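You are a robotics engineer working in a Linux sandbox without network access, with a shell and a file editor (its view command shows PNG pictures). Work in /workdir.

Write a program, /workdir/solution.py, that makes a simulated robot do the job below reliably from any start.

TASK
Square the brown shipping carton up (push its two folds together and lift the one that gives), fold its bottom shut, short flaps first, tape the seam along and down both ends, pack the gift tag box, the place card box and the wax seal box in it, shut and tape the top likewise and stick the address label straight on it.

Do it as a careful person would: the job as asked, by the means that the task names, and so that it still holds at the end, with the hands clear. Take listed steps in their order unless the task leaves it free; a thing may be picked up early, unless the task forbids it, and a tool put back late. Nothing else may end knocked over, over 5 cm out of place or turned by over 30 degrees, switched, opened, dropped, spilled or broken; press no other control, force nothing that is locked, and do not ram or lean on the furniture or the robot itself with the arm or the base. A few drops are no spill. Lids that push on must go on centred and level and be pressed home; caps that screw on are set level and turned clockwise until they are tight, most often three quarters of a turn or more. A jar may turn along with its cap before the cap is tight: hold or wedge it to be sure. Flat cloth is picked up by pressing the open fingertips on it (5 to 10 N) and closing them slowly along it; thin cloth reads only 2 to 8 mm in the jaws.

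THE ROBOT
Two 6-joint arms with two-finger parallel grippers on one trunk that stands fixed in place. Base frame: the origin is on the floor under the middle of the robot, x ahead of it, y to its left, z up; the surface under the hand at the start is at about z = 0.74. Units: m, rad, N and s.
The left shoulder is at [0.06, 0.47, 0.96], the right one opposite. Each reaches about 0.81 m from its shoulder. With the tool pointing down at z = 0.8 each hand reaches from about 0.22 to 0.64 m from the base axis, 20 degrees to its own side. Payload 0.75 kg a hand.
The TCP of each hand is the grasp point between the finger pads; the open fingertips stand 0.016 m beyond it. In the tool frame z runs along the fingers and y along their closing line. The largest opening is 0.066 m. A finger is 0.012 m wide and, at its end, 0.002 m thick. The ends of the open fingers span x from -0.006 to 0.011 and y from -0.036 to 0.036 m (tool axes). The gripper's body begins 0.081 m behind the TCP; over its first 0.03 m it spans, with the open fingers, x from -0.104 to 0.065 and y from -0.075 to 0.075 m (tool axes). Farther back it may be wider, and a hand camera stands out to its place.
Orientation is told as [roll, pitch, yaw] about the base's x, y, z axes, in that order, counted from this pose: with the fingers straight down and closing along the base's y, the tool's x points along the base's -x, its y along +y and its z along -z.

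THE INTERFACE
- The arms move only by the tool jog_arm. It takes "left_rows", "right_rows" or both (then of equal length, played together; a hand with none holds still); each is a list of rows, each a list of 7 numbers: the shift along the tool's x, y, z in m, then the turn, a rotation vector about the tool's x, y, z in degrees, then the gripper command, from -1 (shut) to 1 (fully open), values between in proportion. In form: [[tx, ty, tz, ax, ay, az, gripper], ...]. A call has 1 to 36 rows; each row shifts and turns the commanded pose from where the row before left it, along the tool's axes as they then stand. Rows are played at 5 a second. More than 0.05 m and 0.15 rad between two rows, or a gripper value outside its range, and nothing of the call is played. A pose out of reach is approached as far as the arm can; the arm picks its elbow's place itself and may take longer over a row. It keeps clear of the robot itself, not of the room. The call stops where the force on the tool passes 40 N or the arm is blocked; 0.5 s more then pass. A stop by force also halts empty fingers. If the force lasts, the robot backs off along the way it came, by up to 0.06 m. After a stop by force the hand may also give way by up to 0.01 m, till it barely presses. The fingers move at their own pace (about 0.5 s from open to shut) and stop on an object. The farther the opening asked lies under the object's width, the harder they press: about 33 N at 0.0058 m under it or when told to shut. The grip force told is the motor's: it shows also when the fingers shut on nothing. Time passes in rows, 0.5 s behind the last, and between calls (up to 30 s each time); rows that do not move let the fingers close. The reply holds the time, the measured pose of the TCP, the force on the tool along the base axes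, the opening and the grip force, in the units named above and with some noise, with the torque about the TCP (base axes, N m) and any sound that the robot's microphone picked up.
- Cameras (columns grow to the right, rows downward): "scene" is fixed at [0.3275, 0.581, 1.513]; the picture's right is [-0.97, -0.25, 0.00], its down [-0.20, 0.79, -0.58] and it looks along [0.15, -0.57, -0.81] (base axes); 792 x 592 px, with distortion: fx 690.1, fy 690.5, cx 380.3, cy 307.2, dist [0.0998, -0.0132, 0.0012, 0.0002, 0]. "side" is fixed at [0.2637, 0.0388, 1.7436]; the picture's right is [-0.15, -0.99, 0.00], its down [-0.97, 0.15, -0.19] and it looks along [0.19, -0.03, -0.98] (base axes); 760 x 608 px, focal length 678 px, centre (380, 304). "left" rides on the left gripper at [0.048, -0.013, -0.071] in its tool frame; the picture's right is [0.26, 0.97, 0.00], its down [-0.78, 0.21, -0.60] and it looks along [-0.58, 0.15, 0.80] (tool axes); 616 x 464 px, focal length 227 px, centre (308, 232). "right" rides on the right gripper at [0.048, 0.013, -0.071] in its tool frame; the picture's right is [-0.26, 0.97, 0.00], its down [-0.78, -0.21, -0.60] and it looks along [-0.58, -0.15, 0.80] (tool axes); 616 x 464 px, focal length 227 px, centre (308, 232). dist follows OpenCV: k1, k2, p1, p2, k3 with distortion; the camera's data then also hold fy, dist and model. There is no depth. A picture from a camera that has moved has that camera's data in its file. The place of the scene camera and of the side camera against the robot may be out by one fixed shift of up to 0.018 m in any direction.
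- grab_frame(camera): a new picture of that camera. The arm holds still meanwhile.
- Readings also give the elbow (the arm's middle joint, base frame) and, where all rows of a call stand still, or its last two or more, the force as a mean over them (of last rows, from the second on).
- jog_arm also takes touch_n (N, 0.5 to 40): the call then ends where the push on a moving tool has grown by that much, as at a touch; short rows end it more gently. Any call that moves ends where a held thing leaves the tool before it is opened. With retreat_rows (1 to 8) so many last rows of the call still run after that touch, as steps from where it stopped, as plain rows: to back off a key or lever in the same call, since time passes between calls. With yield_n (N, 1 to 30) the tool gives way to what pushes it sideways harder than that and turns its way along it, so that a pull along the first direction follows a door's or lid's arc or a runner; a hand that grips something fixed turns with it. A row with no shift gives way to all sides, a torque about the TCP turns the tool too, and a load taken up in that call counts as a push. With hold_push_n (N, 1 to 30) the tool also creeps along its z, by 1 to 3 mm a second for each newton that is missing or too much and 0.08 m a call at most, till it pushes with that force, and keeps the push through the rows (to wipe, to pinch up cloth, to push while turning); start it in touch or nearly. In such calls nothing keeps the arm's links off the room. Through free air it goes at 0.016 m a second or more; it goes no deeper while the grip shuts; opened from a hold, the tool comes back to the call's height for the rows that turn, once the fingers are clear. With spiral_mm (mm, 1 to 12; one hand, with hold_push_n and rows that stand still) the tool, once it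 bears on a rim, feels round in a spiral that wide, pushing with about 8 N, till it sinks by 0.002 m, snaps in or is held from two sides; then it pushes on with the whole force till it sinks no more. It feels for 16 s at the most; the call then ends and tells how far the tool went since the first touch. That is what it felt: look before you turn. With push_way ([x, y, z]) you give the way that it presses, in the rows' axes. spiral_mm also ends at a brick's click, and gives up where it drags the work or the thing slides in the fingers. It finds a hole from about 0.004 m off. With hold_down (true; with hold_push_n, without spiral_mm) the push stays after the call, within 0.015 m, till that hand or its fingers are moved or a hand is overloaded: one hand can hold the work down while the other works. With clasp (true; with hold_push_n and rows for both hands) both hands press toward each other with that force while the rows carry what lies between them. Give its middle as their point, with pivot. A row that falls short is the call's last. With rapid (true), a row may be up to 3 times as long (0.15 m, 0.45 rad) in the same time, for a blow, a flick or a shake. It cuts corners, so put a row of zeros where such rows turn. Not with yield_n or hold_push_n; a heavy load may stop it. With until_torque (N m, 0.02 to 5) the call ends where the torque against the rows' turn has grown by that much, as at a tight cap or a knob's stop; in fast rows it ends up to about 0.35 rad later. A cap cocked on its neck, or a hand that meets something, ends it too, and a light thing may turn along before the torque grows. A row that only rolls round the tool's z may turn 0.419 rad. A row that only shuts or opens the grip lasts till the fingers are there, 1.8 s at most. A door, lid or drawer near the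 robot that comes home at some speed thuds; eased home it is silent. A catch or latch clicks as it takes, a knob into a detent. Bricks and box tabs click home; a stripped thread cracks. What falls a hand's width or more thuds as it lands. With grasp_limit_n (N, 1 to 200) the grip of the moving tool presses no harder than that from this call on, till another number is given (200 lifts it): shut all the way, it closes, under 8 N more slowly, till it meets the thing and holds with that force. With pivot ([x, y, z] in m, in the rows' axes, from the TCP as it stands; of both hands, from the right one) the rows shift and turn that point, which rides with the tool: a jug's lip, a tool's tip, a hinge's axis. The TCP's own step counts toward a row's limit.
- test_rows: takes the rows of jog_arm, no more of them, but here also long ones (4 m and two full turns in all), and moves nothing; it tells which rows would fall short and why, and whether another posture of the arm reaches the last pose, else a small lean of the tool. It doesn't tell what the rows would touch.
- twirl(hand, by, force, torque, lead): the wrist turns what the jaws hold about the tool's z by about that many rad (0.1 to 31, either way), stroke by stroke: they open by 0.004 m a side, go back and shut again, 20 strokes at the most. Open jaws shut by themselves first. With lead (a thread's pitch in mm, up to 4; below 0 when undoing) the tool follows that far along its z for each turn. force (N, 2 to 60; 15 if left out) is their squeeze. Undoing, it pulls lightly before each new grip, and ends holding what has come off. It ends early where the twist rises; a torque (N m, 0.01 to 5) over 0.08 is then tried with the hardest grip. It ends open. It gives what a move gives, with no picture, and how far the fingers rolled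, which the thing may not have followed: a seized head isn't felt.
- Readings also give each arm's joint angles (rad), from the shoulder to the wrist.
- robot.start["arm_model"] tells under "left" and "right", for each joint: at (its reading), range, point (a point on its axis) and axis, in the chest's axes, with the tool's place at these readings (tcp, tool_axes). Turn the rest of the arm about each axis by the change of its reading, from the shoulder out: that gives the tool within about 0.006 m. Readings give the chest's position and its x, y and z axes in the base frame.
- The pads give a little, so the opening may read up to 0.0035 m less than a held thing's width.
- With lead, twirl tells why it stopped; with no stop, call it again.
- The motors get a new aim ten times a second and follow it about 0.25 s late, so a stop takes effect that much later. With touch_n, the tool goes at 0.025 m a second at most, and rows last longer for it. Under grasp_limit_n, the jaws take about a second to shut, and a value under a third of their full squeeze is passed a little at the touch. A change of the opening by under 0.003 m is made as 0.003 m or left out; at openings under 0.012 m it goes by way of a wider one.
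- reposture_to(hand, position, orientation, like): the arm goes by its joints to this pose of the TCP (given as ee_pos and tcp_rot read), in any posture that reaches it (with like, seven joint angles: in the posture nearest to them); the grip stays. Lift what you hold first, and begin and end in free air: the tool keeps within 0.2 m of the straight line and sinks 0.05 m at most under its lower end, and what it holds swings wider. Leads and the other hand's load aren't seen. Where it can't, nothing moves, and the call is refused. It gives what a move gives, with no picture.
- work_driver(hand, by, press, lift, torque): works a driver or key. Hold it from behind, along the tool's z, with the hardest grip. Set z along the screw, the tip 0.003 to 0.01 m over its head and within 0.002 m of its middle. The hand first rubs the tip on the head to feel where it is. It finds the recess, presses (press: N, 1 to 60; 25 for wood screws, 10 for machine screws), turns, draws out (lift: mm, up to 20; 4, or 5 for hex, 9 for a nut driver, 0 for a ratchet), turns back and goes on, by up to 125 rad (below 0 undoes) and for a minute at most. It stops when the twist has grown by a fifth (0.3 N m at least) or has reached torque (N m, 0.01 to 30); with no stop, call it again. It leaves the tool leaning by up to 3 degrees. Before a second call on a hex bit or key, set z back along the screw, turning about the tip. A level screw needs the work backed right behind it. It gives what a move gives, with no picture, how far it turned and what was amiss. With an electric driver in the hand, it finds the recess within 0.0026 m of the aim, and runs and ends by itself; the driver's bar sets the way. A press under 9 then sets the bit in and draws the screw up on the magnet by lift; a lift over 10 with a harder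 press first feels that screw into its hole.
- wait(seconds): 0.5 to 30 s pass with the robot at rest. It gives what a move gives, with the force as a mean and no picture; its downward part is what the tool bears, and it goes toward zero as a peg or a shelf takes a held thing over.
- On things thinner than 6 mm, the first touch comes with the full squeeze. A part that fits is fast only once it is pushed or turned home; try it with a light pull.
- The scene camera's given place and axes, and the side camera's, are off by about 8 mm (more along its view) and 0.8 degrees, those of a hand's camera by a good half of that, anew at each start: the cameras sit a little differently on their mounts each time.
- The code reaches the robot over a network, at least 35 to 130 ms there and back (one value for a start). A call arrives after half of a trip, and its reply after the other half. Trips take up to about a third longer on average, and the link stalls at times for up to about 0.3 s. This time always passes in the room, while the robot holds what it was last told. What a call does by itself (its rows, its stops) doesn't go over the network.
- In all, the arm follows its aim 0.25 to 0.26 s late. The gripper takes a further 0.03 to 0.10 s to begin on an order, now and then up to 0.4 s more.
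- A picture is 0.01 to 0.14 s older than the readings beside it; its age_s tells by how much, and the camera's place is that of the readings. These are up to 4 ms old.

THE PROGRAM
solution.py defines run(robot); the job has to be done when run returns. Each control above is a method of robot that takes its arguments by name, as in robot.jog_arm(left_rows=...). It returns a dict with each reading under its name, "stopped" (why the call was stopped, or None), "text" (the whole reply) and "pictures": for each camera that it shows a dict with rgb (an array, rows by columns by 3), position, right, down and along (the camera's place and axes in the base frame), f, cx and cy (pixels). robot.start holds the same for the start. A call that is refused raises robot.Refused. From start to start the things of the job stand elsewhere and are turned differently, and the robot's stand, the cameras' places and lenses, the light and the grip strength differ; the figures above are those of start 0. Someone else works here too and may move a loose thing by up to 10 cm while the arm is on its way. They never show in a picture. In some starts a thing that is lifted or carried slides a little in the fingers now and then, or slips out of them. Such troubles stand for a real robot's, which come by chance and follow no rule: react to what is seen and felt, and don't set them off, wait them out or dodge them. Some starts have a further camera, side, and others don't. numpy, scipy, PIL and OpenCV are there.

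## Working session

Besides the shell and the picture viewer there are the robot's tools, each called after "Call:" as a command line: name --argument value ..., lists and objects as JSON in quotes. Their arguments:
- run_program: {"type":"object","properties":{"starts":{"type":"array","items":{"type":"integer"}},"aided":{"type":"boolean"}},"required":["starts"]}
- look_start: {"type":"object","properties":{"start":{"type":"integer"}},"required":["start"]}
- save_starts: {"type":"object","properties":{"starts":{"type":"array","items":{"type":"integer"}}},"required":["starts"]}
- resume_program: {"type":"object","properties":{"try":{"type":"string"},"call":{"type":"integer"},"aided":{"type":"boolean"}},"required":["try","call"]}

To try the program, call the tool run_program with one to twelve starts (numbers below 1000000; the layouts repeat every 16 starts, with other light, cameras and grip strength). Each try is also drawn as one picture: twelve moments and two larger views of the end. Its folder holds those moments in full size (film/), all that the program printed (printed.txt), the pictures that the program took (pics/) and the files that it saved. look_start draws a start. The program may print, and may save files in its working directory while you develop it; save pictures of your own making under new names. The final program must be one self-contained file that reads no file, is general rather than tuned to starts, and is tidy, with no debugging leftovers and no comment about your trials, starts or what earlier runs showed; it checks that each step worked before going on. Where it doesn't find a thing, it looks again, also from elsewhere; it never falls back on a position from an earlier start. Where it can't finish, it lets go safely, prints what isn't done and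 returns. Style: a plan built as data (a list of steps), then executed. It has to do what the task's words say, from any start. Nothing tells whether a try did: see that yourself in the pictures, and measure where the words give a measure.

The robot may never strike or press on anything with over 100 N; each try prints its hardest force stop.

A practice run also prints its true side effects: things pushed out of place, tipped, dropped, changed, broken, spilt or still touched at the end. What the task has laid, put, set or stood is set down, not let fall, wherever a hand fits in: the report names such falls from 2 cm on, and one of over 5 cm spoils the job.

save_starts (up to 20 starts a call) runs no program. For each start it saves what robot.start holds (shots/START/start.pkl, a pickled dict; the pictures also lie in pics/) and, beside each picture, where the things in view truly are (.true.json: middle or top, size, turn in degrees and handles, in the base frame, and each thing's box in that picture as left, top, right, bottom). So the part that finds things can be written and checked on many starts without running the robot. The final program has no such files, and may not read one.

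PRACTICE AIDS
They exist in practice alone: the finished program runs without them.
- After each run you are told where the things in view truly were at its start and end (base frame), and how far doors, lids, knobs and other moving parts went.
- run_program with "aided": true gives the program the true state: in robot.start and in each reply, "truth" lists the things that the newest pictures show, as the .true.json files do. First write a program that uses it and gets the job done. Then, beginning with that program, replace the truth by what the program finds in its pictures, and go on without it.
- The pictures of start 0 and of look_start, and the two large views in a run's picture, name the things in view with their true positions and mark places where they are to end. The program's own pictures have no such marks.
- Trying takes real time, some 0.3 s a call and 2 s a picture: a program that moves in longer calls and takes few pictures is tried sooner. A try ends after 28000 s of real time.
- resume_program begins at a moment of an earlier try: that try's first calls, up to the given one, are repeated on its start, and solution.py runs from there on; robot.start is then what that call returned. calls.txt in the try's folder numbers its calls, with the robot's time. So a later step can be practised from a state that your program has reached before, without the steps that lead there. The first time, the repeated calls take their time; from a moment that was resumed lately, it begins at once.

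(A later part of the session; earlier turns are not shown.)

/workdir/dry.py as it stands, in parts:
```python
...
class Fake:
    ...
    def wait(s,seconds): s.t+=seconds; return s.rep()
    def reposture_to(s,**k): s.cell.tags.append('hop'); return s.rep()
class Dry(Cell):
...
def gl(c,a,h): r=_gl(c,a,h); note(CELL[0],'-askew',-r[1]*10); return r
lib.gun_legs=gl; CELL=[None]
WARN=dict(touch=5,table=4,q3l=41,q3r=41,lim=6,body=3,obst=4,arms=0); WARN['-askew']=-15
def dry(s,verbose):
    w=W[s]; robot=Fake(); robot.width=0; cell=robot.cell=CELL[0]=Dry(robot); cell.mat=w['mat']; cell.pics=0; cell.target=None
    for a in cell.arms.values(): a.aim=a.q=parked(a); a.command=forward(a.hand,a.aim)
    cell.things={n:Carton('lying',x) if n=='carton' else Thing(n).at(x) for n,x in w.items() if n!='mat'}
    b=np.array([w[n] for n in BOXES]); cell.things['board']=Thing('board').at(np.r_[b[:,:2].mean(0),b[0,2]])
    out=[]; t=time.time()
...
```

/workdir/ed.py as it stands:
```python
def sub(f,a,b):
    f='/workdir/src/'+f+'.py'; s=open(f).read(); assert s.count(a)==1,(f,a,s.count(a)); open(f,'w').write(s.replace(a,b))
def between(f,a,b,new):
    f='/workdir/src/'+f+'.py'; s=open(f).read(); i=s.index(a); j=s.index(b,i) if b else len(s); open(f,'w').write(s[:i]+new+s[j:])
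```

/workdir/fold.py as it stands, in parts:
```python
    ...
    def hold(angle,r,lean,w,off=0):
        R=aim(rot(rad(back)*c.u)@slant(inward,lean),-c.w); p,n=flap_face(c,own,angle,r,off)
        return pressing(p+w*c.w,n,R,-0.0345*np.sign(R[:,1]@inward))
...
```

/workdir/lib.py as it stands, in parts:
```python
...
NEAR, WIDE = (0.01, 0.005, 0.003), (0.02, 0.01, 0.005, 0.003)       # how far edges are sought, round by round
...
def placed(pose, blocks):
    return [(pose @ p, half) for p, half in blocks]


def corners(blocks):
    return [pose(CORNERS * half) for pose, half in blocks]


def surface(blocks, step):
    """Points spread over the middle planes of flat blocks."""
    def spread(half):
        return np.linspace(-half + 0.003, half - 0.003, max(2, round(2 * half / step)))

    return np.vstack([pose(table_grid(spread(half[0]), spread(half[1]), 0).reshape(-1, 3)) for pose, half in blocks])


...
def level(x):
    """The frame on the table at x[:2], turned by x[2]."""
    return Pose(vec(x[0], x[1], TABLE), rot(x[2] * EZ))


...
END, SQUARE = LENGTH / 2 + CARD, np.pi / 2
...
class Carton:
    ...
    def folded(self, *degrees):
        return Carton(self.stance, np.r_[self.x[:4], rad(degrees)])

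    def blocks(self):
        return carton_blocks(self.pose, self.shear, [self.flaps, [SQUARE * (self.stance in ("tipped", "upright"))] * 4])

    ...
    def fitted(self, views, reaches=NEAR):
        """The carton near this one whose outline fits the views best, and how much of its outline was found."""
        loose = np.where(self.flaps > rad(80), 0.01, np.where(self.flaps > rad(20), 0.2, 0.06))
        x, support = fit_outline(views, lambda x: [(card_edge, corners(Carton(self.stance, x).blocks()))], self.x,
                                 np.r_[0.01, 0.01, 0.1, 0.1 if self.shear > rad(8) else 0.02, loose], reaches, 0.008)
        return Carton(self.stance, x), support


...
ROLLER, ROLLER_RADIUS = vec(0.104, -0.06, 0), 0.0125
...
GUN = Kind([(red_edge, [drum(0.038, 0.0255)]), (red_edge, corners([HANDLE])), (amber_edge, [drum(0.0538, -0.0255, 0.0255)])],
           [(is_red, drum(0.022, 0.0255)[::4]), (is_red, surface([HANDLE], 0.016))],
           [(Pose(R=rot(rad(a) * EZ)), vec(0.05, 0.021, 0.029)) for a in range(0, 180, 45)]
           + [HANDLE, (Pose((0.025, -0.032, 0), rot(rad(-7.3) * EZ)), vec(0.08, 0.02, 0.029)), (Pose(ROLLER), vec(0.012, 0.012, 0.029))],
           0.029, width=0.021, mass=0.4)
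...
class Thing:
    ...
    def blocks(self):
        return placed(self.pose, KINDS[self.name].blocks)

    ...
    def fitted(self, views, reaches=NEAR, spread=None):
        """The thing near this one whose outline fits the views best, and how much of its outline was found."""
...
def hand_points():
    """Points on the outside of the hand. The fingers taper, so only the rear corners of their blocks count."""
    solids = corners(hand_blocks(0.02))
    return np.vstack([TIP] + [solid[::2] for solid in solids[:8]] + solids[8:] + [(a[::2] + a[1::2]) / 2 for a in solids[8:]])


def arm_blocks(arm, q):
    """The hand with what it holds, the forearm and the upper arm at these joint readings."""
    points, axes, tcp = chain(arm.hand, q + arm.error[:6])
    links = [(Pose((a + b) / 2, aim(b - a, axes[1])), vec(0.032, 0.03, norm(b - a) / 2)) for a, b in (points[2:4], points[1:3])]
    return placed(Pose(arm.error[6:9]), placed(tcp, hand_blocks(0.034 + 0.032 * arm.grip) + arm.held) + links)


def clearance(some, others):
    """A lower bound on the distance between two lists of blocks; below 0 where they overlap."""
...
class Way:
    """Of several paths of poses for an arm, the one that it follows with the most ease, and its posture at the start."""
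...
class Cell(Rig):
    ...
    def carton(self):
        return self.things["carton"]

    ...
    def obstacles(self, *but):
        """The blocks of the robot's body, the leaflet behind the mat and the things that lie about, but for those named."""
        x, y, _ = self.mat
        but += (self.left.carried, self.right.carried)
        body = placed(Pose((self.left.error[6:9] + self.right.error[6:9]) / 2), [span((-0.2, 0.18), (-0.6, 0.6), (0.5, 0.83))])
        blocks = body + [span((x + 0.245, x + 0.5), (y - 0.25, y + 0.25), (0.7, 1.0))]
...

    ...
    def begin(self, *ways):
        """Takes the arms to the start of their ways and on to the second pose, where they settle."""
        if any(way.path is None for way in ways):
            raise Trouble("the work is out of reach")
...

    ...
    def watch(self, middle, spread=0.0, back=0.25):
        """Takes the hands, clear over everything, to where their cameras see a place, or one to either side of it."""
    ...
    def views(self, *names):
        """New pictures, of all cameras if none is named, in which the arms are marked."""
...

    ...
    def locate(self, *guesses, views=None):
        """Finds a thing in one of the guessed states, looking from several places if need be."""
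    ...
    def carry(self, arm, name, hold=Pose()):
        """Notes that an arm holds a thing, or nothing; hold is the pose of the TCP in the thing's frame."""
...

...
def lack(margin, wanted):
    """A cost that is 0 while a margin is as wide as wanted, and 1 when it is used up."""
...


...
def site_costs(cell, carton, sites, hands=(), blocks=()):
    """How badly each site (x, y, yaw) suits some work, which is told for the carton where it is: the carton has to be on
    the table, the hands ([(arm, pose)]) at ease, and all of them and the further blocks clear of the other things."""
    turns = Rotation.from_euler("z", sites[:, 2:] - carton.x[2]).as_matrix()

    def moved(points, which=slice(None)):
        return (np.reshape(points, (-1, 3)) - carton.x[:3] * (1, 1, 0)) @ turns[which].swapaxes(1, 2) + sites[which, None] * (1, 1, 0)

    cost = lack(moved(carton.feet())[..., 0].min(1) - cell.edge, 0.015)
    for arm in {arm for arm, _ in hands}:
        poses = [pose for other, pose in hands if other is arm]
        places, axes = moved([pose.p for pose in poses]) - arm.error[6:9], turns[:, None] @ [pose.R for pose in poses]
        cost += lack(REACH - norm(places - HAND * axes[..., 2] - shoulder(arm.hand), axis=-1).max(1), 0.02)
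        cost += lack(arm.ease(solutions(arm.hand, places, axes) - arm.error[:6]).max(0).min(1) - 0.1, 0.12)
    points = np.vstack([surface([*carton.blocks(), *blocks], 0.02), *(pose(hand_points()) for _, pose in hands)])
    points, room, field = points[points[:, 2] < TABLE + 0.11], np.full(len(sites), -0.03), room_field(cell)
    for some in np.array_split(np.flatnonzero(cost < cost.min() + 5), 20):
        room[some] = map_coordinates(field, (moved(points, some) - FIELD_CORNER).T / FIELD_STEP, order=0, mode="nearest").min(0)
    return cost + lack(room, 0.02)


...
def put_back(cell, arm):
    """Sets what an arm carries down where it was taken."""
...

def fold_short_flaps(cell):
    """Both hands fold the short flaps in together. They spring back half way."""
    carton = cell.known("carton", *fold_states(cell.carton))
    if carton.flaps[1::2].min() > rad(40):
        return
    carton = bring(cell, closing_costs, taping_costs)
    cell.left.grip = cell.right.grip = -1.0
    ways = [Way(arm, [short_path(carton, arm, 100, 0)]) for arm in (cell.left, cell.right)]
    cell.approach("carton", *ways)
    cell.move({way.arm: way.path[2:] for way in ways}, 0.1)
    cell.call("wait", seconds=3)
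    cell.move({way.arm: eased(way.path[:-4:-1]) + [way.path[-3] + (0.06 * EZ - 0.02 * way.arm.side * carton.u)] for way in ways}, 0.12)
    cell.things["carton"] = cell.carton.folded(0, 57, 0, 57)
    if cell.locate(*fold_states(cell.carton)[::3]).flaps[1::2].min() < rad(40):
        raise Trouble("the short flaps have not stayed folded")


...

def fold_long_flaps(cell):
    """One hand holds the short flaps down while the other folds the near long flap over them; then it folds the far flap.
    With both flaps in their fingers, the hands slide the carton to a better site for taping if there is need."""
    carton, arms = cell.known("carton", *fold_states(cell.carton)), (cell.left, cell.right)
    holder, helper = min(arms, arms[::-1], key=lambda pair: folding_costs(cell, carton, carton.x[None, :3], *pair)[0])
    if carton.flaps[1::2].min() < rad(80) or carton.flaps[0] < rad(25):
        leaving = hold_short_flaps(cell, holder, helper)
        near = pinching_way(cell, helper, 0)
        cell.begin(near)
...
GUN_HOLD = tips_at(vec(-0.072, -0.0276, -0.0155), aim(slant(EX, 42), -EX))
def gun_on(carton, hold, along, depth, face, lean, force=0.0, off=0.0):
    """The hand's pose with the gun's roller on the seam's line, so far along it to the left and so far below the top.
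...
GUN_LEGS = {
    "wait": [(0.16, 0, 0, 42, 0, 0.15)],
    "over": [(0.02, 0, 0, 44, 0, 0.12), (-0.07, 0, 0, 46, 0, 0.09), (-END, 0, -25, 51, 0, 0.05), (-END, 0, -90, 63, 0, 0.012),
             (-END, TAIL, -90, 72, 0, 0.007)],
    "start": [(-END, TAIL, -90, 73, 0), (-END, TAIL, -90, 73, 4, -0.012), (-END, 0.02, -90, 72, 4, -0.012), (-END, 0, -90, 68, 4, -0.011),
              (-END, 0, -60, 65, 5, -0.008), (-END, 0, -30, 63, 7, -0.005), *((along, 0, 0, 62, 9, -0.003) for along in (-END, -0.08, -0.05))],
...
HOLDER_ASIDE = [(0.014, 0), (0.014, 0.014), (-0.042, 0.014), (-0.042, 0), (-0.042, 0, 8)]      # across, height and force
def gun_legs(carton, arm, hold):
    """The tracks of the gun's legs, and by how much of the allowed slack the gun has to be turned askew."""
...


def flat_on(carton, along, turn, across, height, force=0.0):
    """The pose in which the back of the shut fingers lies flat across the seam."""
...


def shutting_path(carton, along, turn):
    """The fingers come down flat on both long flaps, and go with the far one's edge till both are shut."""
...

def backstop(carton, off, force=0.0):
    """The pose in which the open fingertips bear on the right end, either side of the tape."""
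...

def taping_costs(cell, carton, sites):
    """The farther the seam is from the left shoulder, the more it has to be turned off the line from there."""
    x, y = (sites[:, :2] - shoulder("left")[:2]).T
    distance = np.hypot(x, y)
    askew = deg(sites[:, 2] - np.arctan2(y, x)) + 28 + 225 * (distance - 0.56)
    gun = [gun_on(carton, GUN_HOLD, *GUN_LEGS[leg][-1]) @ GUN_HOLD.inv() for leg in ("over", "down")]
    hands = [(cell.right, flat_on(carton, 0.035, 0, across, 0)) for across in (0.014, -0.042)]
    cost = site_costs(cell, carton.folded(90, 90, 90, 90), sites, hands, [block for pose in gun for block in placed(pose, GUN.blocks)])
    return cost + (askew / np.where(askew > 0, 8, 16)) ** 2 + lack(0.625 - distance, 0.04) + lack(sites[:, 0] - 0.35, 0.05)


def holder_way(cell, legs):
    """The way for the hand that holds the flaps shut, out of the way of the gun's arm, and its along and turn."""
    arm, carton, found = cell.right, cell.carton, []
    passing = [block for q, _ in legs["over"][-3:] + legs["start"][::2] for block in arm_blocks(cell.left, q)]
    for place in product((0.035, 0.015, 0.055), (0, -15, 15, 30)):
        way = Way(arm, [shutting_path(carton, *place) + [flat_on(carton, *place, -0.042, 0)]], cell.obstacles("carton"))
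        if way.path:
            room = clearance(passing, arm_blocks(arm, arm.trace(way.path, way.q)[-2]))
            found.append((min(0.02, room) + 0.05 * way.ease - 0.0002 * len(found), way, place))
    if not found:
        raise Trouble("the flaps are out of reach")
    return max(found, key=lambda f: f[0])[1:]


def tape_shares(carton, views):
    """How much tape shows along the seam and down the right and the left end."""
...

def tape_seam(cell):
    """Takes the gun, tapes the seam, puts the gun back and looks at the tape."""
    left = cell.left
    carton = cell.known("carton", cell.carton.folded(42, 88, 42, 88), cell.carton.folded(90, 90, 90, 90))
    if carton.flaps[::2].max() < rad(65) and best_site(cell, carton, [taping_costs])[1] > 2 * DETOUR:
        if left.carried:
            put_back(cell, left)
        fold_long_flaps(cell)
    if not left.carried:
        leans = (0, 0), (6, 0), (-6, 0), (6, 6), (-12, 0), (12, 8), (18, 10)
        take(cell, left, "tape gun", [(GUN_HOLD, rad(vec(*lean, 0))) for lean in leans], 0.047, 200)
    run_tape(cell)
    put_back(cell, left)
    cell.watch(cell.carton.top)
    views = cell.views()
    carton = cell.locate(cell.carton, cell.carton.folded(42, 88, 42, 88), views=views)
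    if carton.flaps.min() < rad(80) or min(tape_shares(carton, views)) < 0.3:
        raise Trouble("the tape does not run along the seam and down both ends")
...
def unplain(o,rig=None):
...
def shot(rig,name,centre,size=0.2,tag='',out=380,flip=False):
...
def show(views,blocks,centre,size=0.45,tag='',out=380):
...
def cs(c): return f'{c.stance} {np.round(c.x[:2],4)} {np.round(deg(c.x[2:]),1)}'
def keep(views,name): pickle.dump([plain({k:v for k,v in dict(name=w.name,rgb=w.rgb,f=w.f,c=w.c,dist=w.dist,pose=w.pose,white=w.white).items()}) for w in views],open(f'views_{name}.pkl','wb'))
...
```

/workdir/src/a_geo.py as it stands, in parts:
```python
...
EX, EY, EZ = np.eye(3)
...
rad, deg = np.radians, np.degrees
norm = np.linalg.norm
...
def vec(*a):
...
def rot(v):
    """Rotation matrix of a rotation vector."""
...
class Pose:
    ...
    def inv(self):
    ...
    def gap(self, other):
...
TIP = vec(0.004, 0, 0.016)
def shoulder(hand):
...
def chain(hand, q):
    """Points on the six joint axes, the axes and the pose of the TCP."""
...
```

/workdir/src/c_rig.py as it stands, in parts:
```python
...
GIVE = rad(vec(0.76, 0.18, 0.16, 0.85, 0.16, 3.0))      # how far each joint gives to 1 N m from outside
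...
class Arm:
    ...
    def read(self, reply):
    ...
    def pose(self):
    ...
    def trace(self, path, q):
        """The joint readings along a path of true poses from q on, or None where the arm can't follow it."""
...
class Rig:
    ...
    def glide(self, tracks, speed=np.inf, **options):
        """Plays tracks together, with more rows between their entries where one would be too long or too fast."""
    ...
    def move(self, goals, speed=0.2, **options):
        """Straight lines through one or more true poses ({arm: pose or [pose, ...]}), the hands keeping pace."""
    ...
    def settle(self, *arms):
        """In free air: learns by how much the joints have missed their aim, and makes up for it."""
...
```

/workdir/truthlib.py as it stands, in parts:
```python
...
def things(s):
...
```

```bash
cd /workdir; python3 - <<'E'
from ed import *
between('l_tape','def taping_costs','def holder_way','''def taping_costs(cell, carton, sites):
    """The gun has to be turned askew where the seam runs too straight away from the left shoulder or begins too far from
    it, and where it runs so far across that the wrist would be straight."""
    x, y = (sites[:, :2] - shoulder("left")[:2]).T
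    distance, across = np.hypot(x, y), deg(np.arctan2(y, x) - sites[:, 2])
    askew = np.maximum(2.9 - 0.09 * across + 30 * (distance - 0.54) + 8.7 * (carton.top[2] - 0.909), 0.1 * across - 1.6)
    gun = [gun_on(carton, GUN_HOLD, *GUN_LEGS[leg][-1]) @ GUN_HOLD.inv() for leg in ("over", "down")]
    hands = [(cell.right, flat_on(carton, 0.035, 0, across, 0)) for across in (0.014, -0.042)]
    cost = site_costs(cell, carton.folded(90, 90, 90, 90), sites, hands, [block for pose in gun for block in placed(pose, GUN.blocks)])
    return cost + 0.6 * np.maximum(0, askew) ** 3 + lack(distance - 0.47, 0.04) + lack(sites[:, 0] - 0.35, 0.05)


''')
sub('l_tape','''    for place in product((0.035, 0.015, 0.055), (0, -15, 15, 30)):
        way = Way(arm, [shutting_path(carton, *place) + [flat_on(carton, *place, -0.042, 0)]], cell.obstacles("carton"))
        if way.path:
            room = clearance(passing, arm_blocks(arm, arm.trace(way.path, way.q)[-2]))
            found.append((min(0.02, room) + 0.05 * way.ease - 0.0002 * len(found), way, place))''','''    for place in product((0.035, 0.015, 0.055), (0, -10, 10, 20, -20)):
        way = Way(arm, [shutting_path(carton, *place) + [flat_on(carton, *place, -0.042, 0)]], cell.obstacles("carton"), 0.45)
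        if way.path:
            room = clearance(passing, arm_blocks(arm, arm.trace(way.path, way.q)[-2]))
            found.append((min(0.012, room) + 0.05 * way.ease - 0.0001 * len(found), way, place))''')
s=open('dry.py').read()
s=s.replace("lib.gun_legs=gl; CELL=[None]","""lib.gun_legs=gl; CELL=[None]
_hw=lib.holder_way
def hw(c,legs):
    w,p=_hw(c,legs); K=c.carton; d=K.x[:2]-shoulder('left')[:2]; T=w.arm.trace(w.path,w.q)
    passing=[b for q,_ in legs["over"][-3:]+legs["start"][::2] for b in arm_blocks(c.left,q)]
    c.tags.append(f'd{norm(d):.2f}a{deg(np.arctan2(d[1],d[0])-K.x[2]):.0f}k{-c.low["-askew"]/10:.1f} H{p}q3={deg(min(q[2] for q in T)):.0f}r{1e3*clearance(passing,arm_blocks(w.arm,T[-2])):.0f}'); return w,p
lib.holder_way=hw""").replace("s.cell.tags.append('hop'); ","")
open('dry.py','w').write(s)
E
./mk; time OMP_NUM_THREADS=1 python3 dry.py > v/dry.txt; cut -c1-900 v/dry.txt | sed 's/tape_seam/T/g; s/roll_up/R/g; s/fold_long_/L/g; s/fold_short/S/g'
```

```text
#0 t=584 p=175 cpu=13 2:lift_fold(0.47,0.11,-95)+slide  | 4:R(0.40,0.05,-75)  | 7:T(0.40,0.05,-75)+d0.54a24k0.7 H(0.015, 0)q3=68r14  | 9:R(0.38,-0.02,-90)  | 14:L(0.42,0.08,-65)+slide  | 15:T(0.42,0.08,-65)+d0.53a18k0.6 H(0.015, 0)q3=66r14 
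#1 t=669 p=191 cpu=14 2:lift_fold(0.51,0.14,-90)+slide  | 3:bend_squar(0.51,0.09,-90)+slide  | 4:R(0.46,0.11,-90)  | 6:L(0.47,0.07,-75)+slide  | 7:T(0.47,0.07,-75)+d0.57a30k1.2 H(0.015, 10)q3=61r8  | 9:R(0.47,-0.02,-65)  | 12:pack q3r=41[ approach:1653] | 13:S(0.46,0.08,-95)+slide q3r=41[ approach:1342] | 14:L(0.47,0.04,-75)+slide  | 15:T(0.47,0.04,-75)+d0.59a28k1.3 H(0.015, 0)q3=65r14 
#2 t=597 p=175 cpu=13 3:bend_squar(0.48,0.07,-85)+slide  | 4:R(0.43,0.05,-75)  | 7:T(0.43,0.05,-75)+d0.55a26k1.0 H(0.015, 0)q3=64r14 obst=4[l18/label move:1598] | 9:R(0.41,-0.02,-85)  | 14:L(0.43,0.07,-70)+slide  | 15:T(0.43,0.07,-70)+d0.54a22k0.6 H(0.015, 0)q3=67r14 obst=4[l18/label move:1598]
#3 t=586 p=175 cpu=13 2:lift_fold(0.48,0.08,-80)+slide  | 4:R(0.40,0.05,-75)  | 7:T(0.40,0.05,-75)+d0.54a24k0.7 H(0.015, 0)q3=68r14  | 9:R(0.38,-0.05,-85)  | 14:L(0.44,0.07,-70)+slide  | 15:T(0.44,0.07,-70)+d0.55a23k0.7 H(0.015, 0)q3=65r14 
#4 t=589 p=175 cpu=14 2:lift_fold(0.51,0.11,-95)+slide  | 4:R(0.39,0.05,-75)  | 7:T(0.39,0.05,-75)+d0.53a24k0.6 H(0.015, 0)q3=68r14  | 9:R(0.35,0.01,-90)  | 14:L(0.42,0.05,-70)+slide  | 15:T(0.42,0.05,-70)+d0.55a21k0.6 H(0.015, 0)q3=73r14 
#5 t=585 p=175 cpu=14 2:lift_fold(0.50,0.08,-85)+slide  | 4:R(0.40,0.05,-75)  | 7:T(0.40,0.05,-75)+d0.54a24k0.7 H(0.015, 0)q3=68r14  | 9:R(0.37,-0.03,-90)  | 14:L(0.43,0.07,-70)+slide  | 15:T(0.43,0.07,-70)+d0.54a22k0.6 H(0.015, 0)q3=67r14 
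#6 t=584 p=175 cpu=15 2:lift_fold(0.47,-0.05,-100)+slide  | 4:R(0.37,0.04,-75)  | 7:T(0.37,0.04,-75)+d0.53a21k0.8 H(0.035, 0)q3=70r22  | 9:R(0.36,-0.03,-95)  | 14:L(0.44,0.01,-80)+slide  | 15:T(0.44,0.01,-80)+d0.60a29k1.2 H(0.015, 0)q3=75r12 
#7 t=598 p=175 cpu=14 2:lift_fold(0.47,0.04,-105)+slide  | 4:R(0.39,0.05,-75)  | 7:T(0.39,0.05,-75)+d0.53a23k0.6 H(0.015, 0)q3=69r14  | 9:R(0.39,-0.02,-90)  | 14:L(0.43,0.08,-65)+slide  | 15:T(0.43,0.08,-65)+d0.54a19k0.5 H(0.015, 0)q3=65r14 
#8 t=590 p=175 cpu=14 2:lift_fold(0.47,-0.05,-95)+slide  | 4:R(0.36,0.01,-95)  | 6:L(0.37,0.02,-80)+slide  | 7:T(0.37,0.02,-80)+d0.54a25k0.7 H(0.035, 0)q3=70r18  | 9:R(0.36,-0.10,-55)  | 14:L(0.43,-0.02,-85)+slide  | 15:T(0.43,-0.02,-85)+d0.61a32k1.4 H(0.035, 0)q3=75r11 
#9 t=587 p=175 cpu=16 2:lift_fold(0.52,0.01,-85)+slide obst=-2[r7/gift  move:1430] | 4:R(0.39,0.05,-75)  | 7:T(0.39,0.05,-75)+d0.53a23k0.6 H(0.015, 0)q3=69r14  | 9:R(0.33,-0.03,-85)  | 14:L(0.42,0.05,-70)+slide obst=-5[l8/label move:1312] | 15:T(0.42,0.05,-70)+d0.55a20k0.6 H(0.015, 0)q3=73r14 obst=-18[l18/label glide:1937]
#10 t=588 p=175 cpu=14 2:lift_fold body=3[ move:1430] | 3:bend_squar(0.47,-0.00,-95)+slide  | 4:R(0.39,0.05,-75)  | 7:T(0.39,0.05,-75)+d0.53a23k0.6 H(0.015, 0)q3=69r14  | 9:R(0.39,-0.00,-75)  | 14:L(0.43,0.01,-80)+slide  | 15:T(0.43,0.01,-80)+d0.59a29k1.1 H(0.015, 0)q3=77r13 
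#11 t=613 p=183 cpu=14 2:lift_fold(0.48,0.07,-90)+slide  | 3:bend_squar(0.48,-0.00,-90)+slide  | 4:R(0.43,0.05,-75)  | 7:T(0.43,0.05,-75)+d0.55a26k1.0 H(0.015, 0)q3=64r14  | 9:R(0.43,-0.03,-70)  | 14:L(0.43,0.05,-70)+slide  | 15:T(0.43,0.05,-70)+d0.55a21k0.7 H(0.015, 0)q3=72r14 
#12 t=595 p=175 cpu=14 2:lift_fold(0.49,0.07,-85)+slide  | 4:R(0.39,0.05,-75)  | 7:T(0.39,0.05,-75)+d0.53a23k0.6 H(0.015, 0)q3=69r14  | 9:R(0.39,-0.02,-90)  | 14:L(0.43,0.08,-65)+slide  | 15:T(0.43,0.08,-65)+d0.54a18k0.5 H(0.015, 0)q3=65r14 
#13 t=569 p=167 cpu=13 2:lift_fold obst=-1[r7/place move:1430] | 4:R(0.39,0.05,-75)  | 7:T(0.39,0.05,-75)+d0.53a23k0.6 H(0.015, 0)q3=69r14  | 9:R(0.38,-0.00,-80)  | 14:L(0.42,0.05,-70)+slide  | 15:T(0.42,0.05,-70)+d0.55a21k0.6 H(0.015, 0)q3=73r14 obst=3[l18/label glide:1938]
#14 t=588 p=175 cpu=14 3:bend_squar(0.47,-0.02,-95)+slide  | 4:R(0.40,0.05,-75)  | 7:T(0.40,0.05,-75)+d0.54a24k0.7 H(0.015, 0)q3=68r14  | 9:R(0.39,-0.07,-70)  | 14:L(0.43,0.04,-75)+slide obst=-4[l8/label move:1312] | 15:T(0.43,0.04,-75)+d0.57a25k0.8 H(0.015, 0)q3=72r14 obst=2[l18/label glide:1938]
#15 t=592 p=175 cpu=14 2:lift_fold obst=-7[r3/wax s move:1430] | 3:bend_squar(0.47,-0.02,-90)+slide  | 4:R(0.40,0.05,-75)  | 7:T(0.40,0.05,-75)+d0.54a24k0.7 H(0.015, 0)q3=68r14  | 9:R(0.40,-0.07,-70)  | 14:L(0.42,0.05,-70)+slide obst=-5[l8/label move:1312] | 15:T(0.42,0.05,-70)+d0.55a21k0.6 H(0.015, 0)q3=72r14 obst=-8[l18/label glide:1937]
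real	1m53.078s
user	3m34.275s
sys	0m7.765s
```

```bash
cd /workdir; python3 - <<'E'
from ed import *
sub('g_site','''    points = np.vstack([surface([*carton.blocks(), *blocks], 0.02), *(pose(hand_points()) for _, pose in hands)])''',
'''    blocks = [*carton.blocks(), *blocks]
    points = np.vstack([surface(blocks, 0.02), *corners(blocks), *(pose(hand_points()) for _, pose in hands)])''')
sub('g_site',"    return cost + lack(room, 0.02)\n","    return cost + lack(room, 0.02) + 2 * lack(room, 0.007)\n")
sub('l_tape','''    gun = [gun_on(carton, GUN_HOLD, *GUN_LEGS[leg][-1]) @ GUN_HOLD.inv() for leg in ("over", "down")]''',
'''    gun = [gun_on(carton, GUN_HOLD, *where) @ GUN_HOLD.inv() for where in (GUN_LEGS["over"][-1], GUN_LEGS["down"][-1], GUN_LEGS["away"][0])]''')
E
./mk; cat > e.py <<'E'
RESUME=(73,218,6)
def gt(cell,tag):
    g=TRUTH['red_tape_gun']; L=cell.left; K=cell.carton; P=L.pose@L.hold.inv(); C=TRUTH['C']
    R=rot(rad(C['yaw'])*EZ); u,w=R[:,0],R[:,1]; off=vec(*C['centre'])*(1,1,0); mid=min((off+k*0.077*w for k in (1,-1)),key=lambda m:norm(m[:2]-K.x[:2]))+K.top[2]*EZ
    an=lambda v: deg(np.arctan2(v[2],-v@u)); h=vec(*g['handles'][0])-g['centre']; dl=an(h)-an(P.R@vec(-0.0934,-0.0173,0))
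    roller=vec(*g['centre'])+P.R@rot(-rad(dl)*EZ)@vec(0.1375,-0.0505,0); I=lambda v: np.round(v*1e3).astype(int)
    fl=[v['now'] for k,v in sorted(TRUTH.items()) if 'now' in v and ('front' in k or 'back' in k) and 'flap' in k and v['now']>20]
    print(f'[{NCALL[0]}]',tag,'lean',round(an(-P.R[:,0])),'%+.1f'%dl,'miss',I(K.level.R.T@L.miss),'true',I(R.T@(roller-mid)),'F',np.round(K.level.R.T@L.force).astype(int),'gap',L.opening,'C',C['centre'][:2],fl,cell.reply.get('heard',''))
def main(cell):
    left,right=cell.left,cell.right
    cell.carry(left,'tape gun',GUN_HOLD)
    carton, support = cell.carton.folded(90, 90, 90, 90).fitted(cell.views(), WIDE)
    place=min(product((0.035, 0.015, 0.055), (0, -15, 15, 30)),key=lambda p:sum(flat_on(carton,*p,0.014,0).gap(right.goal)*vec(1,0.2)))
    legs, askew = gun_legs(carton, left, left.hold); print(cs(carton),place,askew)
    cell.things["carton"] = carton
    cell.glide({left: legs["over"][:-2]}, 0.15)
    cell.settle(left)
    cell.glide({left: legs["over"][-2:]}, 0.08); gt(cell,'over')
    for k,e in enumerate(legs['start']): cell.glide({left:[e]},0.033); gt(cell,f'start{k}')
    cell.move({right: [flat_on(carton, *place, *where) for where in HOLDER_ASIDE]}, 0.08); gt(cell,'aside')
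    for k,e in enumerate(legs['along']): cell.glide({left:[e]},0.05); gt(cell,f'along{k}')
    cell.move({right: right.goal + 0.04 * EZ}, 0.1)
    right.point, right.grip = TIP, 1.0
    stop = Way(right, [[backstop(carton, 0.04) + 0.07 * EZ, backstop(carton, 0.015), backstop(carton, 0, 1)]])
    cell.begin(stop)
    cell.move({right: stop.path[2]}, 0.04)
    for k,e in enumerate(legs['edge']): cell.glide({left:[e]},0.03); gt(cell,f'edge{k}')
    cell.glide({left: legs["down"], right: [(right.aim, -force * carton.u) for force in (2, 5)]}, 0.03); gt(cell,'down')
    for tilt in legs["cut"]:
        cell.glide({left: [tilt]}, 0.06); gt(cell,'cut')
        if "snap" in cell.reply.get("heard", ""):
            break
    cell.glide({left: legs["away"][:1], right: [(right.aim, np.zeros(3))]}, 0.06); gt(cell,'away')
    cell.glide({left: legs["away"][1:]}, 0.12); gt(cell,'away')
    shot(cell,'right',carton.top+END*carton.u-0.02*EZ,0.12,'right end')
    cell.move({right: stop.path[1::-1]})
    shot(cell,'right',carton.top+END*carton.u-0.02*EZ,0.16,'right end')
    put_back(cell,left); cell.watch(carton.top); views=cell.views(); carton=cell.locate(carton,views=views); print(tape_shares(carton,views)); keep(views,'end')
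    show(views,[],carton.top,0.34)
E
./mk e.py
```

```text
(no output)
```

Call:
resume_program --try "runs/073_start6" --call 218 --aided true

```text
start 6: the program ran to its end; ended at 383 s after 54 calls; force stops 0; side effects: none; picture: runs/075_start6/film.png
truly, at the start (base frame, m): gift tag box middle [0.516, -0.454, 0.764], turned -141.0 degrees; brown shipping carton inside top [0.398, 0.014, 0.818], turned -95.0 degrees; place card box middle [0.397, -0.537, 0.763], turned -141.0 degrees; wax seal box middle [0.406, -0.433, 0.766], turned -141.0 degrees; address label middle [0.307, 0.278, 0.815], turned -118.0 degrees; brown shipping carton right bottom flap middle [0.343, -0.162, 0.744], turned to -0.0 degrees (shut 90.0, open 0.0); brown shipping carton back bottom flap middle [0.341, -0.132, 0.751], turned to 0.0 degrees (shut 90.0, open 0.0); brown shipping carton left bottom flap middle [0.36, 0.047, 0.748], turned to 0.0 degrees (shut 90.0, open 0.0); brown shipping carton front bottom flap middle [0.354, 0.017, 0.742], turned to 0.0 degrees (shut 90.0, open 0.0); brown shipping carton right wall middle [0.422, -0.169, 0.744], turned to 2.0 degrees (shut 90.0, open 0.0); brown shipping carton back wall middle [0.425, -0.139, 0.751], turned to 178.0 degrees (shut 90.0, open 0.0); brown shipping carton left wall middle [0.44, 0.04, 0.748], turned to 2.0 degrees (shut 90.0, open 0.0); brown shipping carton right top flap middle [0.502, -0.176, 0.744], turned to -0.0 degrees (shut 90.0, open 0.0); brown shipping carton back top flap middle [0.508, -0.146, 0.751], turned to 0.0 degrees (shut 90.0, open 0.0); label feeder middle [0.347, 0.257, 0.777], turned -118.0 degrees; brown shipping carton left top flap middle [0.52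, 0.033, 0.748], turned to 0.0 degrees (shut 90.0, open 0.0)
truly, at the end (base frame, m): brown shipping carton middle [0.309, 0.015, 0.861], turned -84.0 degrees; gift tag box middle [0.516, -0.454, 0.764], turned -141.0 degrees; brown shipping carton inside top [0.385, 0.022, 0.901], turned -84.0 degrees; place card box middle [0.397, -0.537, 0.763], turned -141.0 degrees; wax seal box middle [0.406, -0.433, 0.766], turned -141.0 degrees; address label middle [0.307, 0.278, 0.815], turned -118.0 degrees; brown shipping carton left bottom flap middle [0.379, 0.091, 0.903], turned to 89.9 degrees (shut 90.0, open 0.0); brown shipping carton right bottom flap middle [0.392, -0.046, 0.903], turned to 89.9 degrees (shut 90.0, open 0.0); brown shipping carton left wall middle [0.375, 0.129, 0.861], turned to 90.1 degrees (shut 90.0, open 0.0); brown shipping carton right wall middle [0.396, -0.084, 0.861], turned to 90.1 degrees (shut 90.0, open 0.0); brown shipping carton front bottom flap middle [0.347, 0.019, 0.907], turned to 90.1 degrees (shut 90.0, open 0.0); label feeder middle [0.347, 0.257, 0.777], turned -118.0 degrees; brown shipping carton back bottom flap middle [0.424, 0.027, 0.907], turned to 90.2 degrees (shut 90.0, open 0.0); brown shipping carton left top flap middle [0.375, 0.129, 0.782], turned to -0.2 degrees (shut 90.0, open 0.0); brown shipping carton right top flap middle [0.396, -0.084, 0.782], turned to 0.1 degrees (shut 90.0, open 0.0); brown shipping carton front top flap middle [0.31, 0.015, 0.778], turned to 1.2 degrees (shut 90.0, open 0.0)
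truly, parts that move: brown shipping carton right bottom flap turns from 90 (shut) to 0 (open) degrees: -0 at the start, -0 to 99.9 on the way, 89.9 at the end; brown shipping carton back bottom flap turns from 90 (shut) to 0 (open) degrees: 0 at the start, -1.3 to 90.3 on the way, 90.2 at the end; brown shipping carton left bottom flap turns from 90 (shut) to 0 (open) degrees: 0 at the start, 0 to 101.8 on the way, 89.9 at the end; brown shipping carton front bottom flap turns from 90 (shut) to 0 (open) degrees: 0 at the start, -0.4 to 90.3 on the way, 90.1 at the end; brown shipping carton right wall turns from 90 (shut) to 0 (open) degrees: 2 at the start, 2 to 135 on the way, 90.1 at the end; brown shipping carton back wall turns from 90 (shut) to 0 (open) degrees: 178 at the start, 45 to 178 on the way, 89.9 at the end; brown shipping carton left wall turns from 90 (shut) to 0 (open) degrees: 2 at the start, 2 to 135 on the way, 90.1 at the end; brown shipping carton right top flap turns from 90 (shut) to 0 (open) degrees: -0 at the start, -0 to 0.1 on the way, 0.1 at the end
```

```bash
cd /workdir; grep -v ">>" runs/075_start6/out.txt | cut -c1-170; cp runs/075_start6/shots.png v/s.png
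```

```text
upturned [0.3746 0.0278] [-79.2  87.3  90.   90.   89.6  90. ] (0.015, -15) 0.7626132532838318
[225] over lean 70 +0.2 miss [ 3 -1  0] true [136   0 -41] F [-19  -3  -9] gap 0.0216 C [0.303, 0.019] [90.1, 90.2] 
[226] start0 lean 72 +0.4 miss [ 3 -1 -2] true [128   0 -43] F [-5 -1 -8] gap 0.0216 C [0.303, 0.019] [90.1, 90.2] 
[227] start1 lean 72 -0.8 miss [ 8 -1 -3] true [125   0 -44] F [29  4 -1] gap 0.0219 C [0.303, 0.019] [90.1, 90.2] 
[228] start2 lean 71 -1.3 miss [ 3 -1 -6] true [121  -1 -26] F [27  4 -1] gap 0.0219 C [0.303, 0.019] [90.1, 90.2] 
[229] start3 lean 68 -1.8 miss [ 2 -1 -8] true [123   0  -8] F [26  4  0] gap 0.0219 C [0.303, 0.019] [90.1, 90.2] 
[230] start4 lean 66 -1.4 miss [ -1   3 -10] true [122   3  -8] F [24  5  0] gap 0.0219 C [0.303, 0.019] [90.1, 90.2] 
[231] start5 lean 64 -1.3 miss [  0   0 -17] true [121   1 -10] F [24  4 -1] gap 0.0219 C [0.303, 0.019] [90.1, 90.2] 
[232] start6 lean 63 -1.9 miss [  3  -5 -21] true [122  -4 -11] F [23  4 -1] gap 0.0219 C [0.303, 0.019] [90.1, 90.2] 
[233] start7 lean 61 -7.5 miss [ 12 -14 -18] true [120 -12  -3] F [23  4 -3] gap 0.0235 C [0.303, 0.019] [90.1, 90.2] rip
[234] start8 lean 62 -8.6 miss [ 3  0 -3] true [84  0 15] F [13  3  4] gap 0.024 C [0.303, 0.019] [90.3, 90.3] rip
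[235] aside lean 62 -9.1 miss [ 3  0 -3] true [85  0 15] F [11  2  3] gap 0.024 C [0.304, 0.019] [90.3, 90.1] 
[236] along0 lean 61 -9.3 miss [ 4  0 -3] true [62 -1 16] F [11  3  3] gap 0.024 C [0.304, 0.019] [90.3, 90.1] rip
[237] along1 lean 61 -8.8 miss [ 1  1 -3] true [32  1 15] F [10  2  4] gap 0.024 C [0.304, 0.019] [90.3, 90.1] rip
[238] along2 lean 58 -8.7 miss [ 0  0 -5] true [ 1  1 15] F [9 2 3] gap 0.024 C [0.304, 0.019] [90.3, 90.1] 
[239] along3 lean 54 -8.4 miss [-2  1 -6] true [-28   2  15] F [9 2 2] gap 0.0238 C [0.304, 0.019] [90.3, 90.1] rip
[240] along4 lean 47 -6.4 miss [-2  1 -5] true [-60   2  14] F [8 2 2] gap 0.0232 C [0.304, 0.019] [90.3, 90.1] 
[248] edge0 lean 39 -5.3 miss [-2  0 -6] true [-87   4  13] F [6 3 2] gap 0.0227 C [0.303, 0.019] [90.3, 90.1] 
[249] edge1 lean 36 -0.5 miss [-4  3 -6] true [-119    7    6] F [2 4 2] gap 0.0219 C [0.303, 0.019] [90.3, 90.1] rip
[250] edge2 lean 35 +0.2 miss [-3  0 -8] true [-130    4   -1] F [ 7  2 -1] gap 0.0216 C [0.303, 0.019] [90.3, 90.1] 
[251] edge3 lean 35 +0.6 miss [-2  1 -8] true [-124    5  -15] F [-4  0  0] gap 0.0219 C [0.303, 0.019] [90.3, 90.1] 
[252] down lean 35 +6.3 miss [ 2 -3 -6] true [-123   -4  -53] F [-7 -1 -4] gap 0.0232 C [0.303, 0.02] [90.2, 90.1] 
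[253] cut lean 40 +7.4 miss [ 5 -5 -4] true [-124   -4  -53] F [-8 -3 -6] gap 0.0235 C [0.304, 0.021] [90.2, 90.1] 
[254] cut lean 44 +7.5 miss [ 4 -4 -3] true [-124   -4  -50] F [-9 -3 -7] gap 0.0235 C [0.305, 0.023] [90.2, 90.1] snap
[255] away lean 50 +7.5 miss [3 1 2] true [-149    0  -48] F [  2   1 -10] gap 0.0235 C [0.306, 0.024] [90.2, 90.1] 
[256] away lean 41 +7.4 miss [1 1 2] true [-133   -1   96] F [ 2  1 -9] gap 0.0235 C [0.306, 0.024] [90.2, 90.1] 
(np.float32(0.9903487), np.float32(0.63660836), np.float32(-0.29808867))
```

View /workdir/v/s.png

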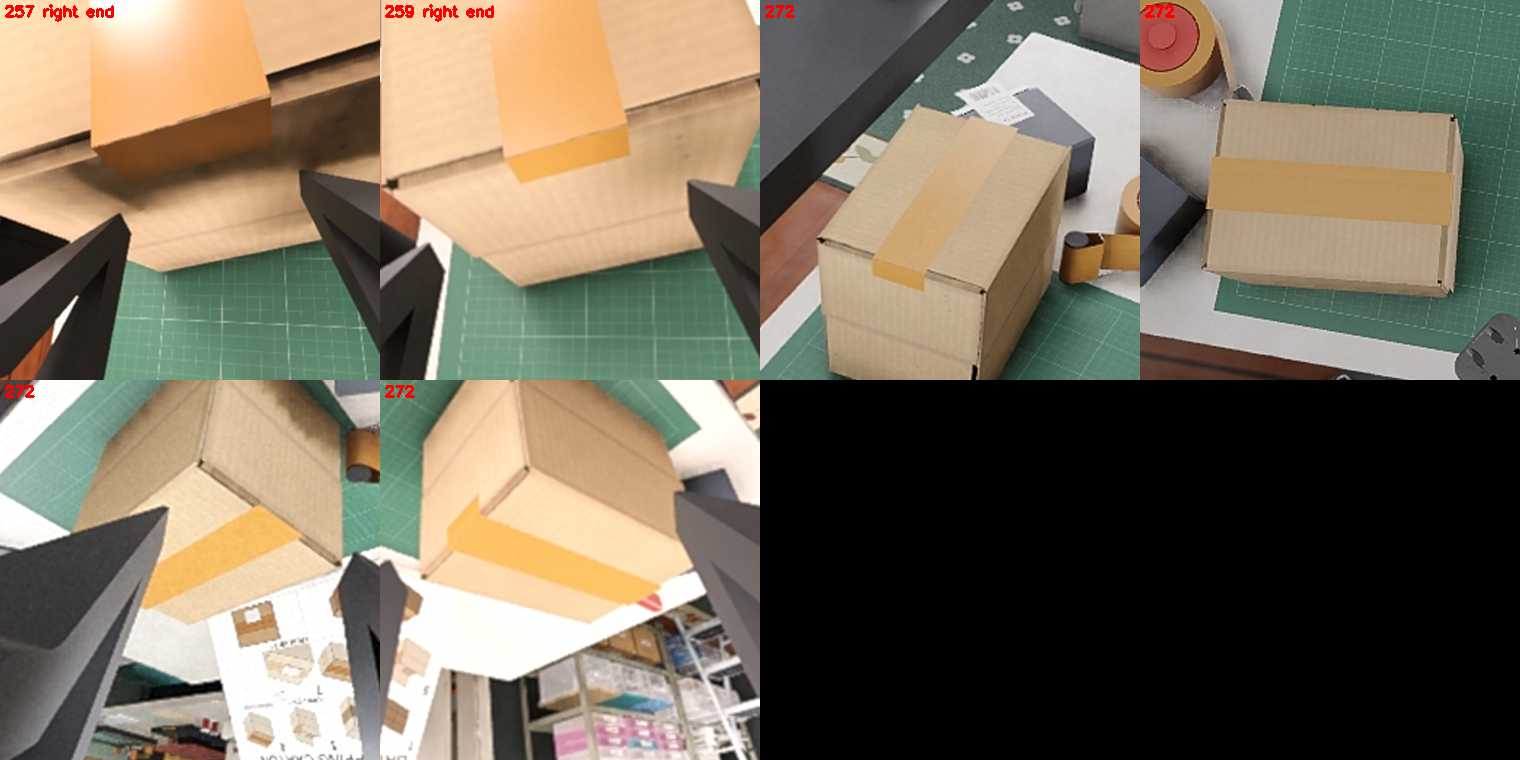

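```bash
cd /workdir; cat > gf.py <<'E'
# gf.py run start a b: roller force from the joint torques
import sys,glob; from lib import *
FR=vec(0.15,1.5,2.0,0.2,0.5,0.04)
def rows(run,st,a,b):
    d=glob.glob(f'/workdir/runs/{run:03d}_start{st}')[0]; L=pickle.load(open(d+'/log.pkl','rb'))
    for e in L:
        r=e['rep']
        if a<=e['n']<=b and e['name']=='jog_arm' and 'left' in e['hands']:
            A=e['arms']['left']; q=np.delete(r['left_joint angles'],2); P,X,tcp=chain('left',q); F=vec(*r['left_wrist_force']); M=vec(*r['left_wrist_torque'])
            tau=((np.cross(tcp.p-P,F)+M)*X).sum(1); P,X,tcp=chain('left',q+A['err'][:6]); G=tcp@GUN_HOLD.inv()
            yield e,tau,P,X,G,A
def force(tau,P,X,G,A,m=0.36,com=vec(0.0,-0.012,0)):
    tau=tau-(np.cross(G(com)-P,-9.81*m*EZ)*X).sum(1)+0.8*A['trend']*vec(0.1,1.2,1.7,0.12,0.3,0.03)
    J=np.cross(X,G(ROLLER)-P); F=np.linalg.lstsq(J/FR[:,None],tau/FR,rcond=None)[0]; return F,(tau-J@F)
if __name__=='__main__':
    run,st,a,b=map(int,sys.argv[1:5])
    for e,tau,P,X,G,A in rows(run,st,a,b):
        K=unplain(e['state']['rig']['things'])['carton']; F,res=force(tau,P,X,G,A); J=np.cross(X,G(ROLLER)-P); C=K.level.R.T@J.T@np.diag(GIVE)@J@K.level.R*1e3
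        print(e['n'],'F',np.round(K.level.R.T@F,1),'ff',np.round(-K.level.R.T@A['push'],1),'res',np.round(res,2),'C',np.round(np.diag(C),1),e['rep'].get('heard',''))
E
python3 gf.py 75 6 223 256 | cut -c1-150; python3 gf.py 73 15 193 212| cut -c1-150;  python3 gf.py 73 15 439 454| cut -c1-150
```

```text
223 F [ 3.8  3.8 -8. ] ff [0. 0. 0.] res [-0.11 -2.8  -0.33  0.48  2.41  0.04] C [2.  6.3 2.5] 
224 F [ 6.3  5.4 -8.9] ff [0. 0. 0.] res [-0.15 -3.86 -0.5   0.67  2.75  0.05] C [2.  6.4 2.5] 
225 F [  2.5   4.7 -11.5] ff [0. 0. 0.] res [-0.13 -4.41 -1.14  0.31  3.66  0.06] C [2.3 6.6 2.1] 
226 F [ 0.6  0.9 -5.5] ff [0. 0. 0.] res [-0.04 -1.14 -1.12  0.09  1.07  0.02] C [2.3 6.5 2.1] 
227 F [-0.5 -8.1 12.9] ff [ 4.   0.  -0.8] res [ 0.19  7.2   0.05 -0.47 -5.21 -0.09] C [2.3 6.4 2. ] 
228 F [ 0.1 -6.4  9.5] ff [ 4.   0.  -0.8] res [ 0.15  5.81 -0.49 -0.34 -4.41 -0.07] C [2.3 6.3 2. ] 
229 F [ 0.1 -6.4  9.1] ff [ 4.   0.  -0.8] res [ 0.16  5.51  0.74 -0.41 -4.46 -0.07] C [2.3 6.3 2.1] 
230 F [-0.1 -4.9  9.2] ff [ 4.8 -0.   1.6] res [ 0.16  5.23  0.73 -0.46 -4.25 -0.07] C [2.3 6.3 2.1] 
231 F [ 0.1 -5.3  9.3] ff [ 4.7 -0.   5.4] res [ 0.17  5.65  0.87 -0.57 -4.04 -0.07] C [2.3 6.2 2.1] 
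232 F [ 1.1 -4.   7.6] ff [ 1.8 -0.   9. ] res [ 0.15  4.56  0.43 -0.52 -3.57 -0.06] C [2.2 6.2 2.1] 
233 F [ 3.5 -3.6  5.4] ff [1.8 0.  9. ] res [ 0.14  4.22  0.42 -0.54 -3.09 -0.05] C [2.2 5.8 2.1] rip
234 F [-0.9 -3.  12.3] ff [1.8 0.  9. ] res [ 0.11  3.21  0.95 -0.42 -2.15 -0.04] C [2.2 5.2 2. ] rip
236 F [ 0.1 -1.8  9.9] ff [1.8 0.  9. ] res [ 0.08  2.27  0.85 -0.31 -1.74 -0.03] C [2.3 4.8 1.9] rip
237 F [-0.9 -2.6 11.6] ff [1.8 0.  9. ] res [ 0.1   2.62  1.1  -0.38 -1.62 -0.03] C [2.3 4.3 1.8] rip
238 F [-1.5 -3.4 11.4] ff [1.8 0.  9. ] res [ 0.12  2.56  1.18 -0.44 -1.39 -0.03] C [2.2 3.8 1.7] 
239 F [-1.4 -3.4  9.3] ff [1.8 0.  9. ] res [ 0.11  2.09  0.78 -0.5  -1.22 -0.02] C [2.1 3.3 1.8] rip
240 F [-1.2 -2.8  7.8] ff [1.8 0.  9. ] res [ 0.08  1.06  0.38 -0.47 -0.83 -0.02] C [2.  2.8 1.8] 
248 F [-0.9 -1.7  6.1] ff [ 1.6 -0.   8. ] res [ 0.03  0.13 -0.02 -0.41 -0.5  -0.  ] C [1.8 2.4 1.9] 
249 F [-4.8 -2.5  5.9] ff [1.4 0.  7. ] res [ 0.01  0.04 -0.23 -0.37 -0.51 -0.  ] C [1.7 2.2 2. ] rip
250 F [-3.8 -4.8  3.8] ff [1. 0. 5.] res [ 0.04  0.09 -0.99 -0.49 -0.11 -0.  ] C [1.6 2.1 2. ] 
251 F [0.3 2.3 0.2] ff [0. 0. 0.] res [ 0.02 -0.17  1.03 -0.1   0.21  0.  ] C [1.6 2.2 2. ] 
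252 F [ 0.3  3.5 -3.1] ff [-6.  -0.   1.2] res [-0.01 -0.12  1.27  0.37  0.14  0.  ] C [1.6 2.3 1.9] 
253 F [ 1.6  3.7 -5.7] ff [-6.  -0.   1.2] res [-0.05 -0.4   0.41  0.52  0.03  0.01] C [1.7 2.3 1.8] 
254 F [ 3.6  5.4 -8. ] ff [-6.  -0.   1.2] res [-0.08 -1.03  0.81  0.78  0.71  0.01] C [1.9 2.4 1.7] snap
255 F [ 0.8 -0.8 -2.9] ff [0. 0. 0.] res [-0.03 -0.05 -0.9   0.15 -0.02  0.  ] C [2.1 2.2 1.6] 
256 F [ 2.4  0.6 -3.5] ff [0. 0. 0.] res [-0.08 -0.47 -0.58  0.24  0.37  0.01] C [1.9 2.5 2. ] 
193 F [ 5.1  4.3 -7.8] ff [0. 0. 0.] res [-0.15 -3.38 -0.02  0.64  2.79  0.05] C [2.2 6.2 2.5] 
194 F [ 2.9  3.4 -6.4] ff [0. 0. 0.] res [-0.13 -2.75 -0.49  0.54  2.16  0.04] C [2.2 6.2 2.5] 
195 F [  2.7   5.7 -12.8] ff [0. 0. 0.] res [-0.17 -5.75 -1.37  0.39  4.2   0.07] C [2.5 6.5 2.1] 
196 F [-1.8 -3.  12.1] ff [ 1.8 -0.   9. ] res [ 0.13  2.96  0.74 -0.52 -1.81 -0.03] C [2.4 4.8 2. ] rip, rip, rip, rip
198 F [ 0.2 -0.6  5.3] ff [ 1.8 -0.   9. ] res [ 0.01 -0.03  0.26 -0.25 -0.48 -0.  ] C [2.  2.5 2. ] rip, rip, rip
206 F [ 1.2  2.6 -0.9] ff [0. 0. 0.] res [ 0.02 -0.21  0.42 -0.18  0.16  0.  ] C [1.7 2.1 2. ] rip
207 F [-4.9 -0.5  0.4] ff [-6.  -0.   1.2] res [ 0.04  0.02  0.16 -0.07  0.5  -0.  ] C [1.8 2.2 1.9] rip
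208 F [-1.6  2.6 -3.8] ff [-6.  -0.   1.2] res [-0.05 -0.14  0.86  0.46 -0.1   0.  ] C [1.9 2.2 1.8] 
209 F [ 0.2  3.5 -4.9] ff [-6.  -0.   1.2] res [-0.06 -0.4   0.95  0.58  0.36  0.01] C [2.1 2.2 1.7] 
210 F [ 1.4  6.3 -7. ] ff [-6.  -0.   1.2] res [-0.12 -1.3   0.61  0.74  0.82  0.02] C [2.3 2.3 1.6] snap
211 F [-2.6 -4.   2.6] ff [0. 0. 0.] res [ 0.07  0.5  -1.37 -0.46 -1.11 -0.01] C [2.3 2.  1.6] 
212 F [ 2.6  1.2 -3.7] ff [0. 0. 0.] res [-0.11 -0.45 -0.07  0.34  0.6   0.01] C [2.1 2.3 2. ] 
439 F [ 2.8  3.2 -5.2] ff [0. 0. 0.] res [-0.14 -1.9   0.85  0.71  2.4   0.04] C [3.  6.1 2.8] 
440 F [  3.    5.  -10.4] ff [0. 0. 0.] res [-0.14 -4.37 -0.7   0.38  3.65  0.07] C [3.3 6.5 2.4] 
441 F [ 0.  -2.4  7.8] ff [ 1.8 -0.   9. ] res [ 0.1   1.83 -0.07 -0.57 -1.48 -0.03] C [3.2 4.6 2.2] rip, rip, rip, rip
443 F [ 1.6 -1.3  2.8] ff [ 1.8 -0.   9. ] res [ 0.05 -0.36 -1.18 -0.37  0.58 -0.01] C [2.6 2.7 2.1] rip
451 F [ 0.5 -0.4  0. ] ff [0. 0. 0.] res [ 0.03 -0.62  0.18 -0.13  0.77 -0.01] C [2.4 2.4 2.2] 
452 F [-5.1 -0.3 -0.3] ff [-6.  -0.   1.2] res [ 0.05 -1.8  -1.51 -0.27  1.5  -0.03] C [2.5 2.6 2.1] rip, rip
453 F [-1.7 -0.5 -3. ] ff [-6.  -0.   1.2] res [-0.08  2.01  0.99  0.14 -1.22  0.03] C [2.5 2.5 2. ] snap, rip, snap, rip
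454 F [ 1.4 -1.5 -2.4] ff [0. 0. 0.] res [-0.07  1.52  0.28  0.18 -0.76  0.02] C [2.7 2.3 1.8] 
```

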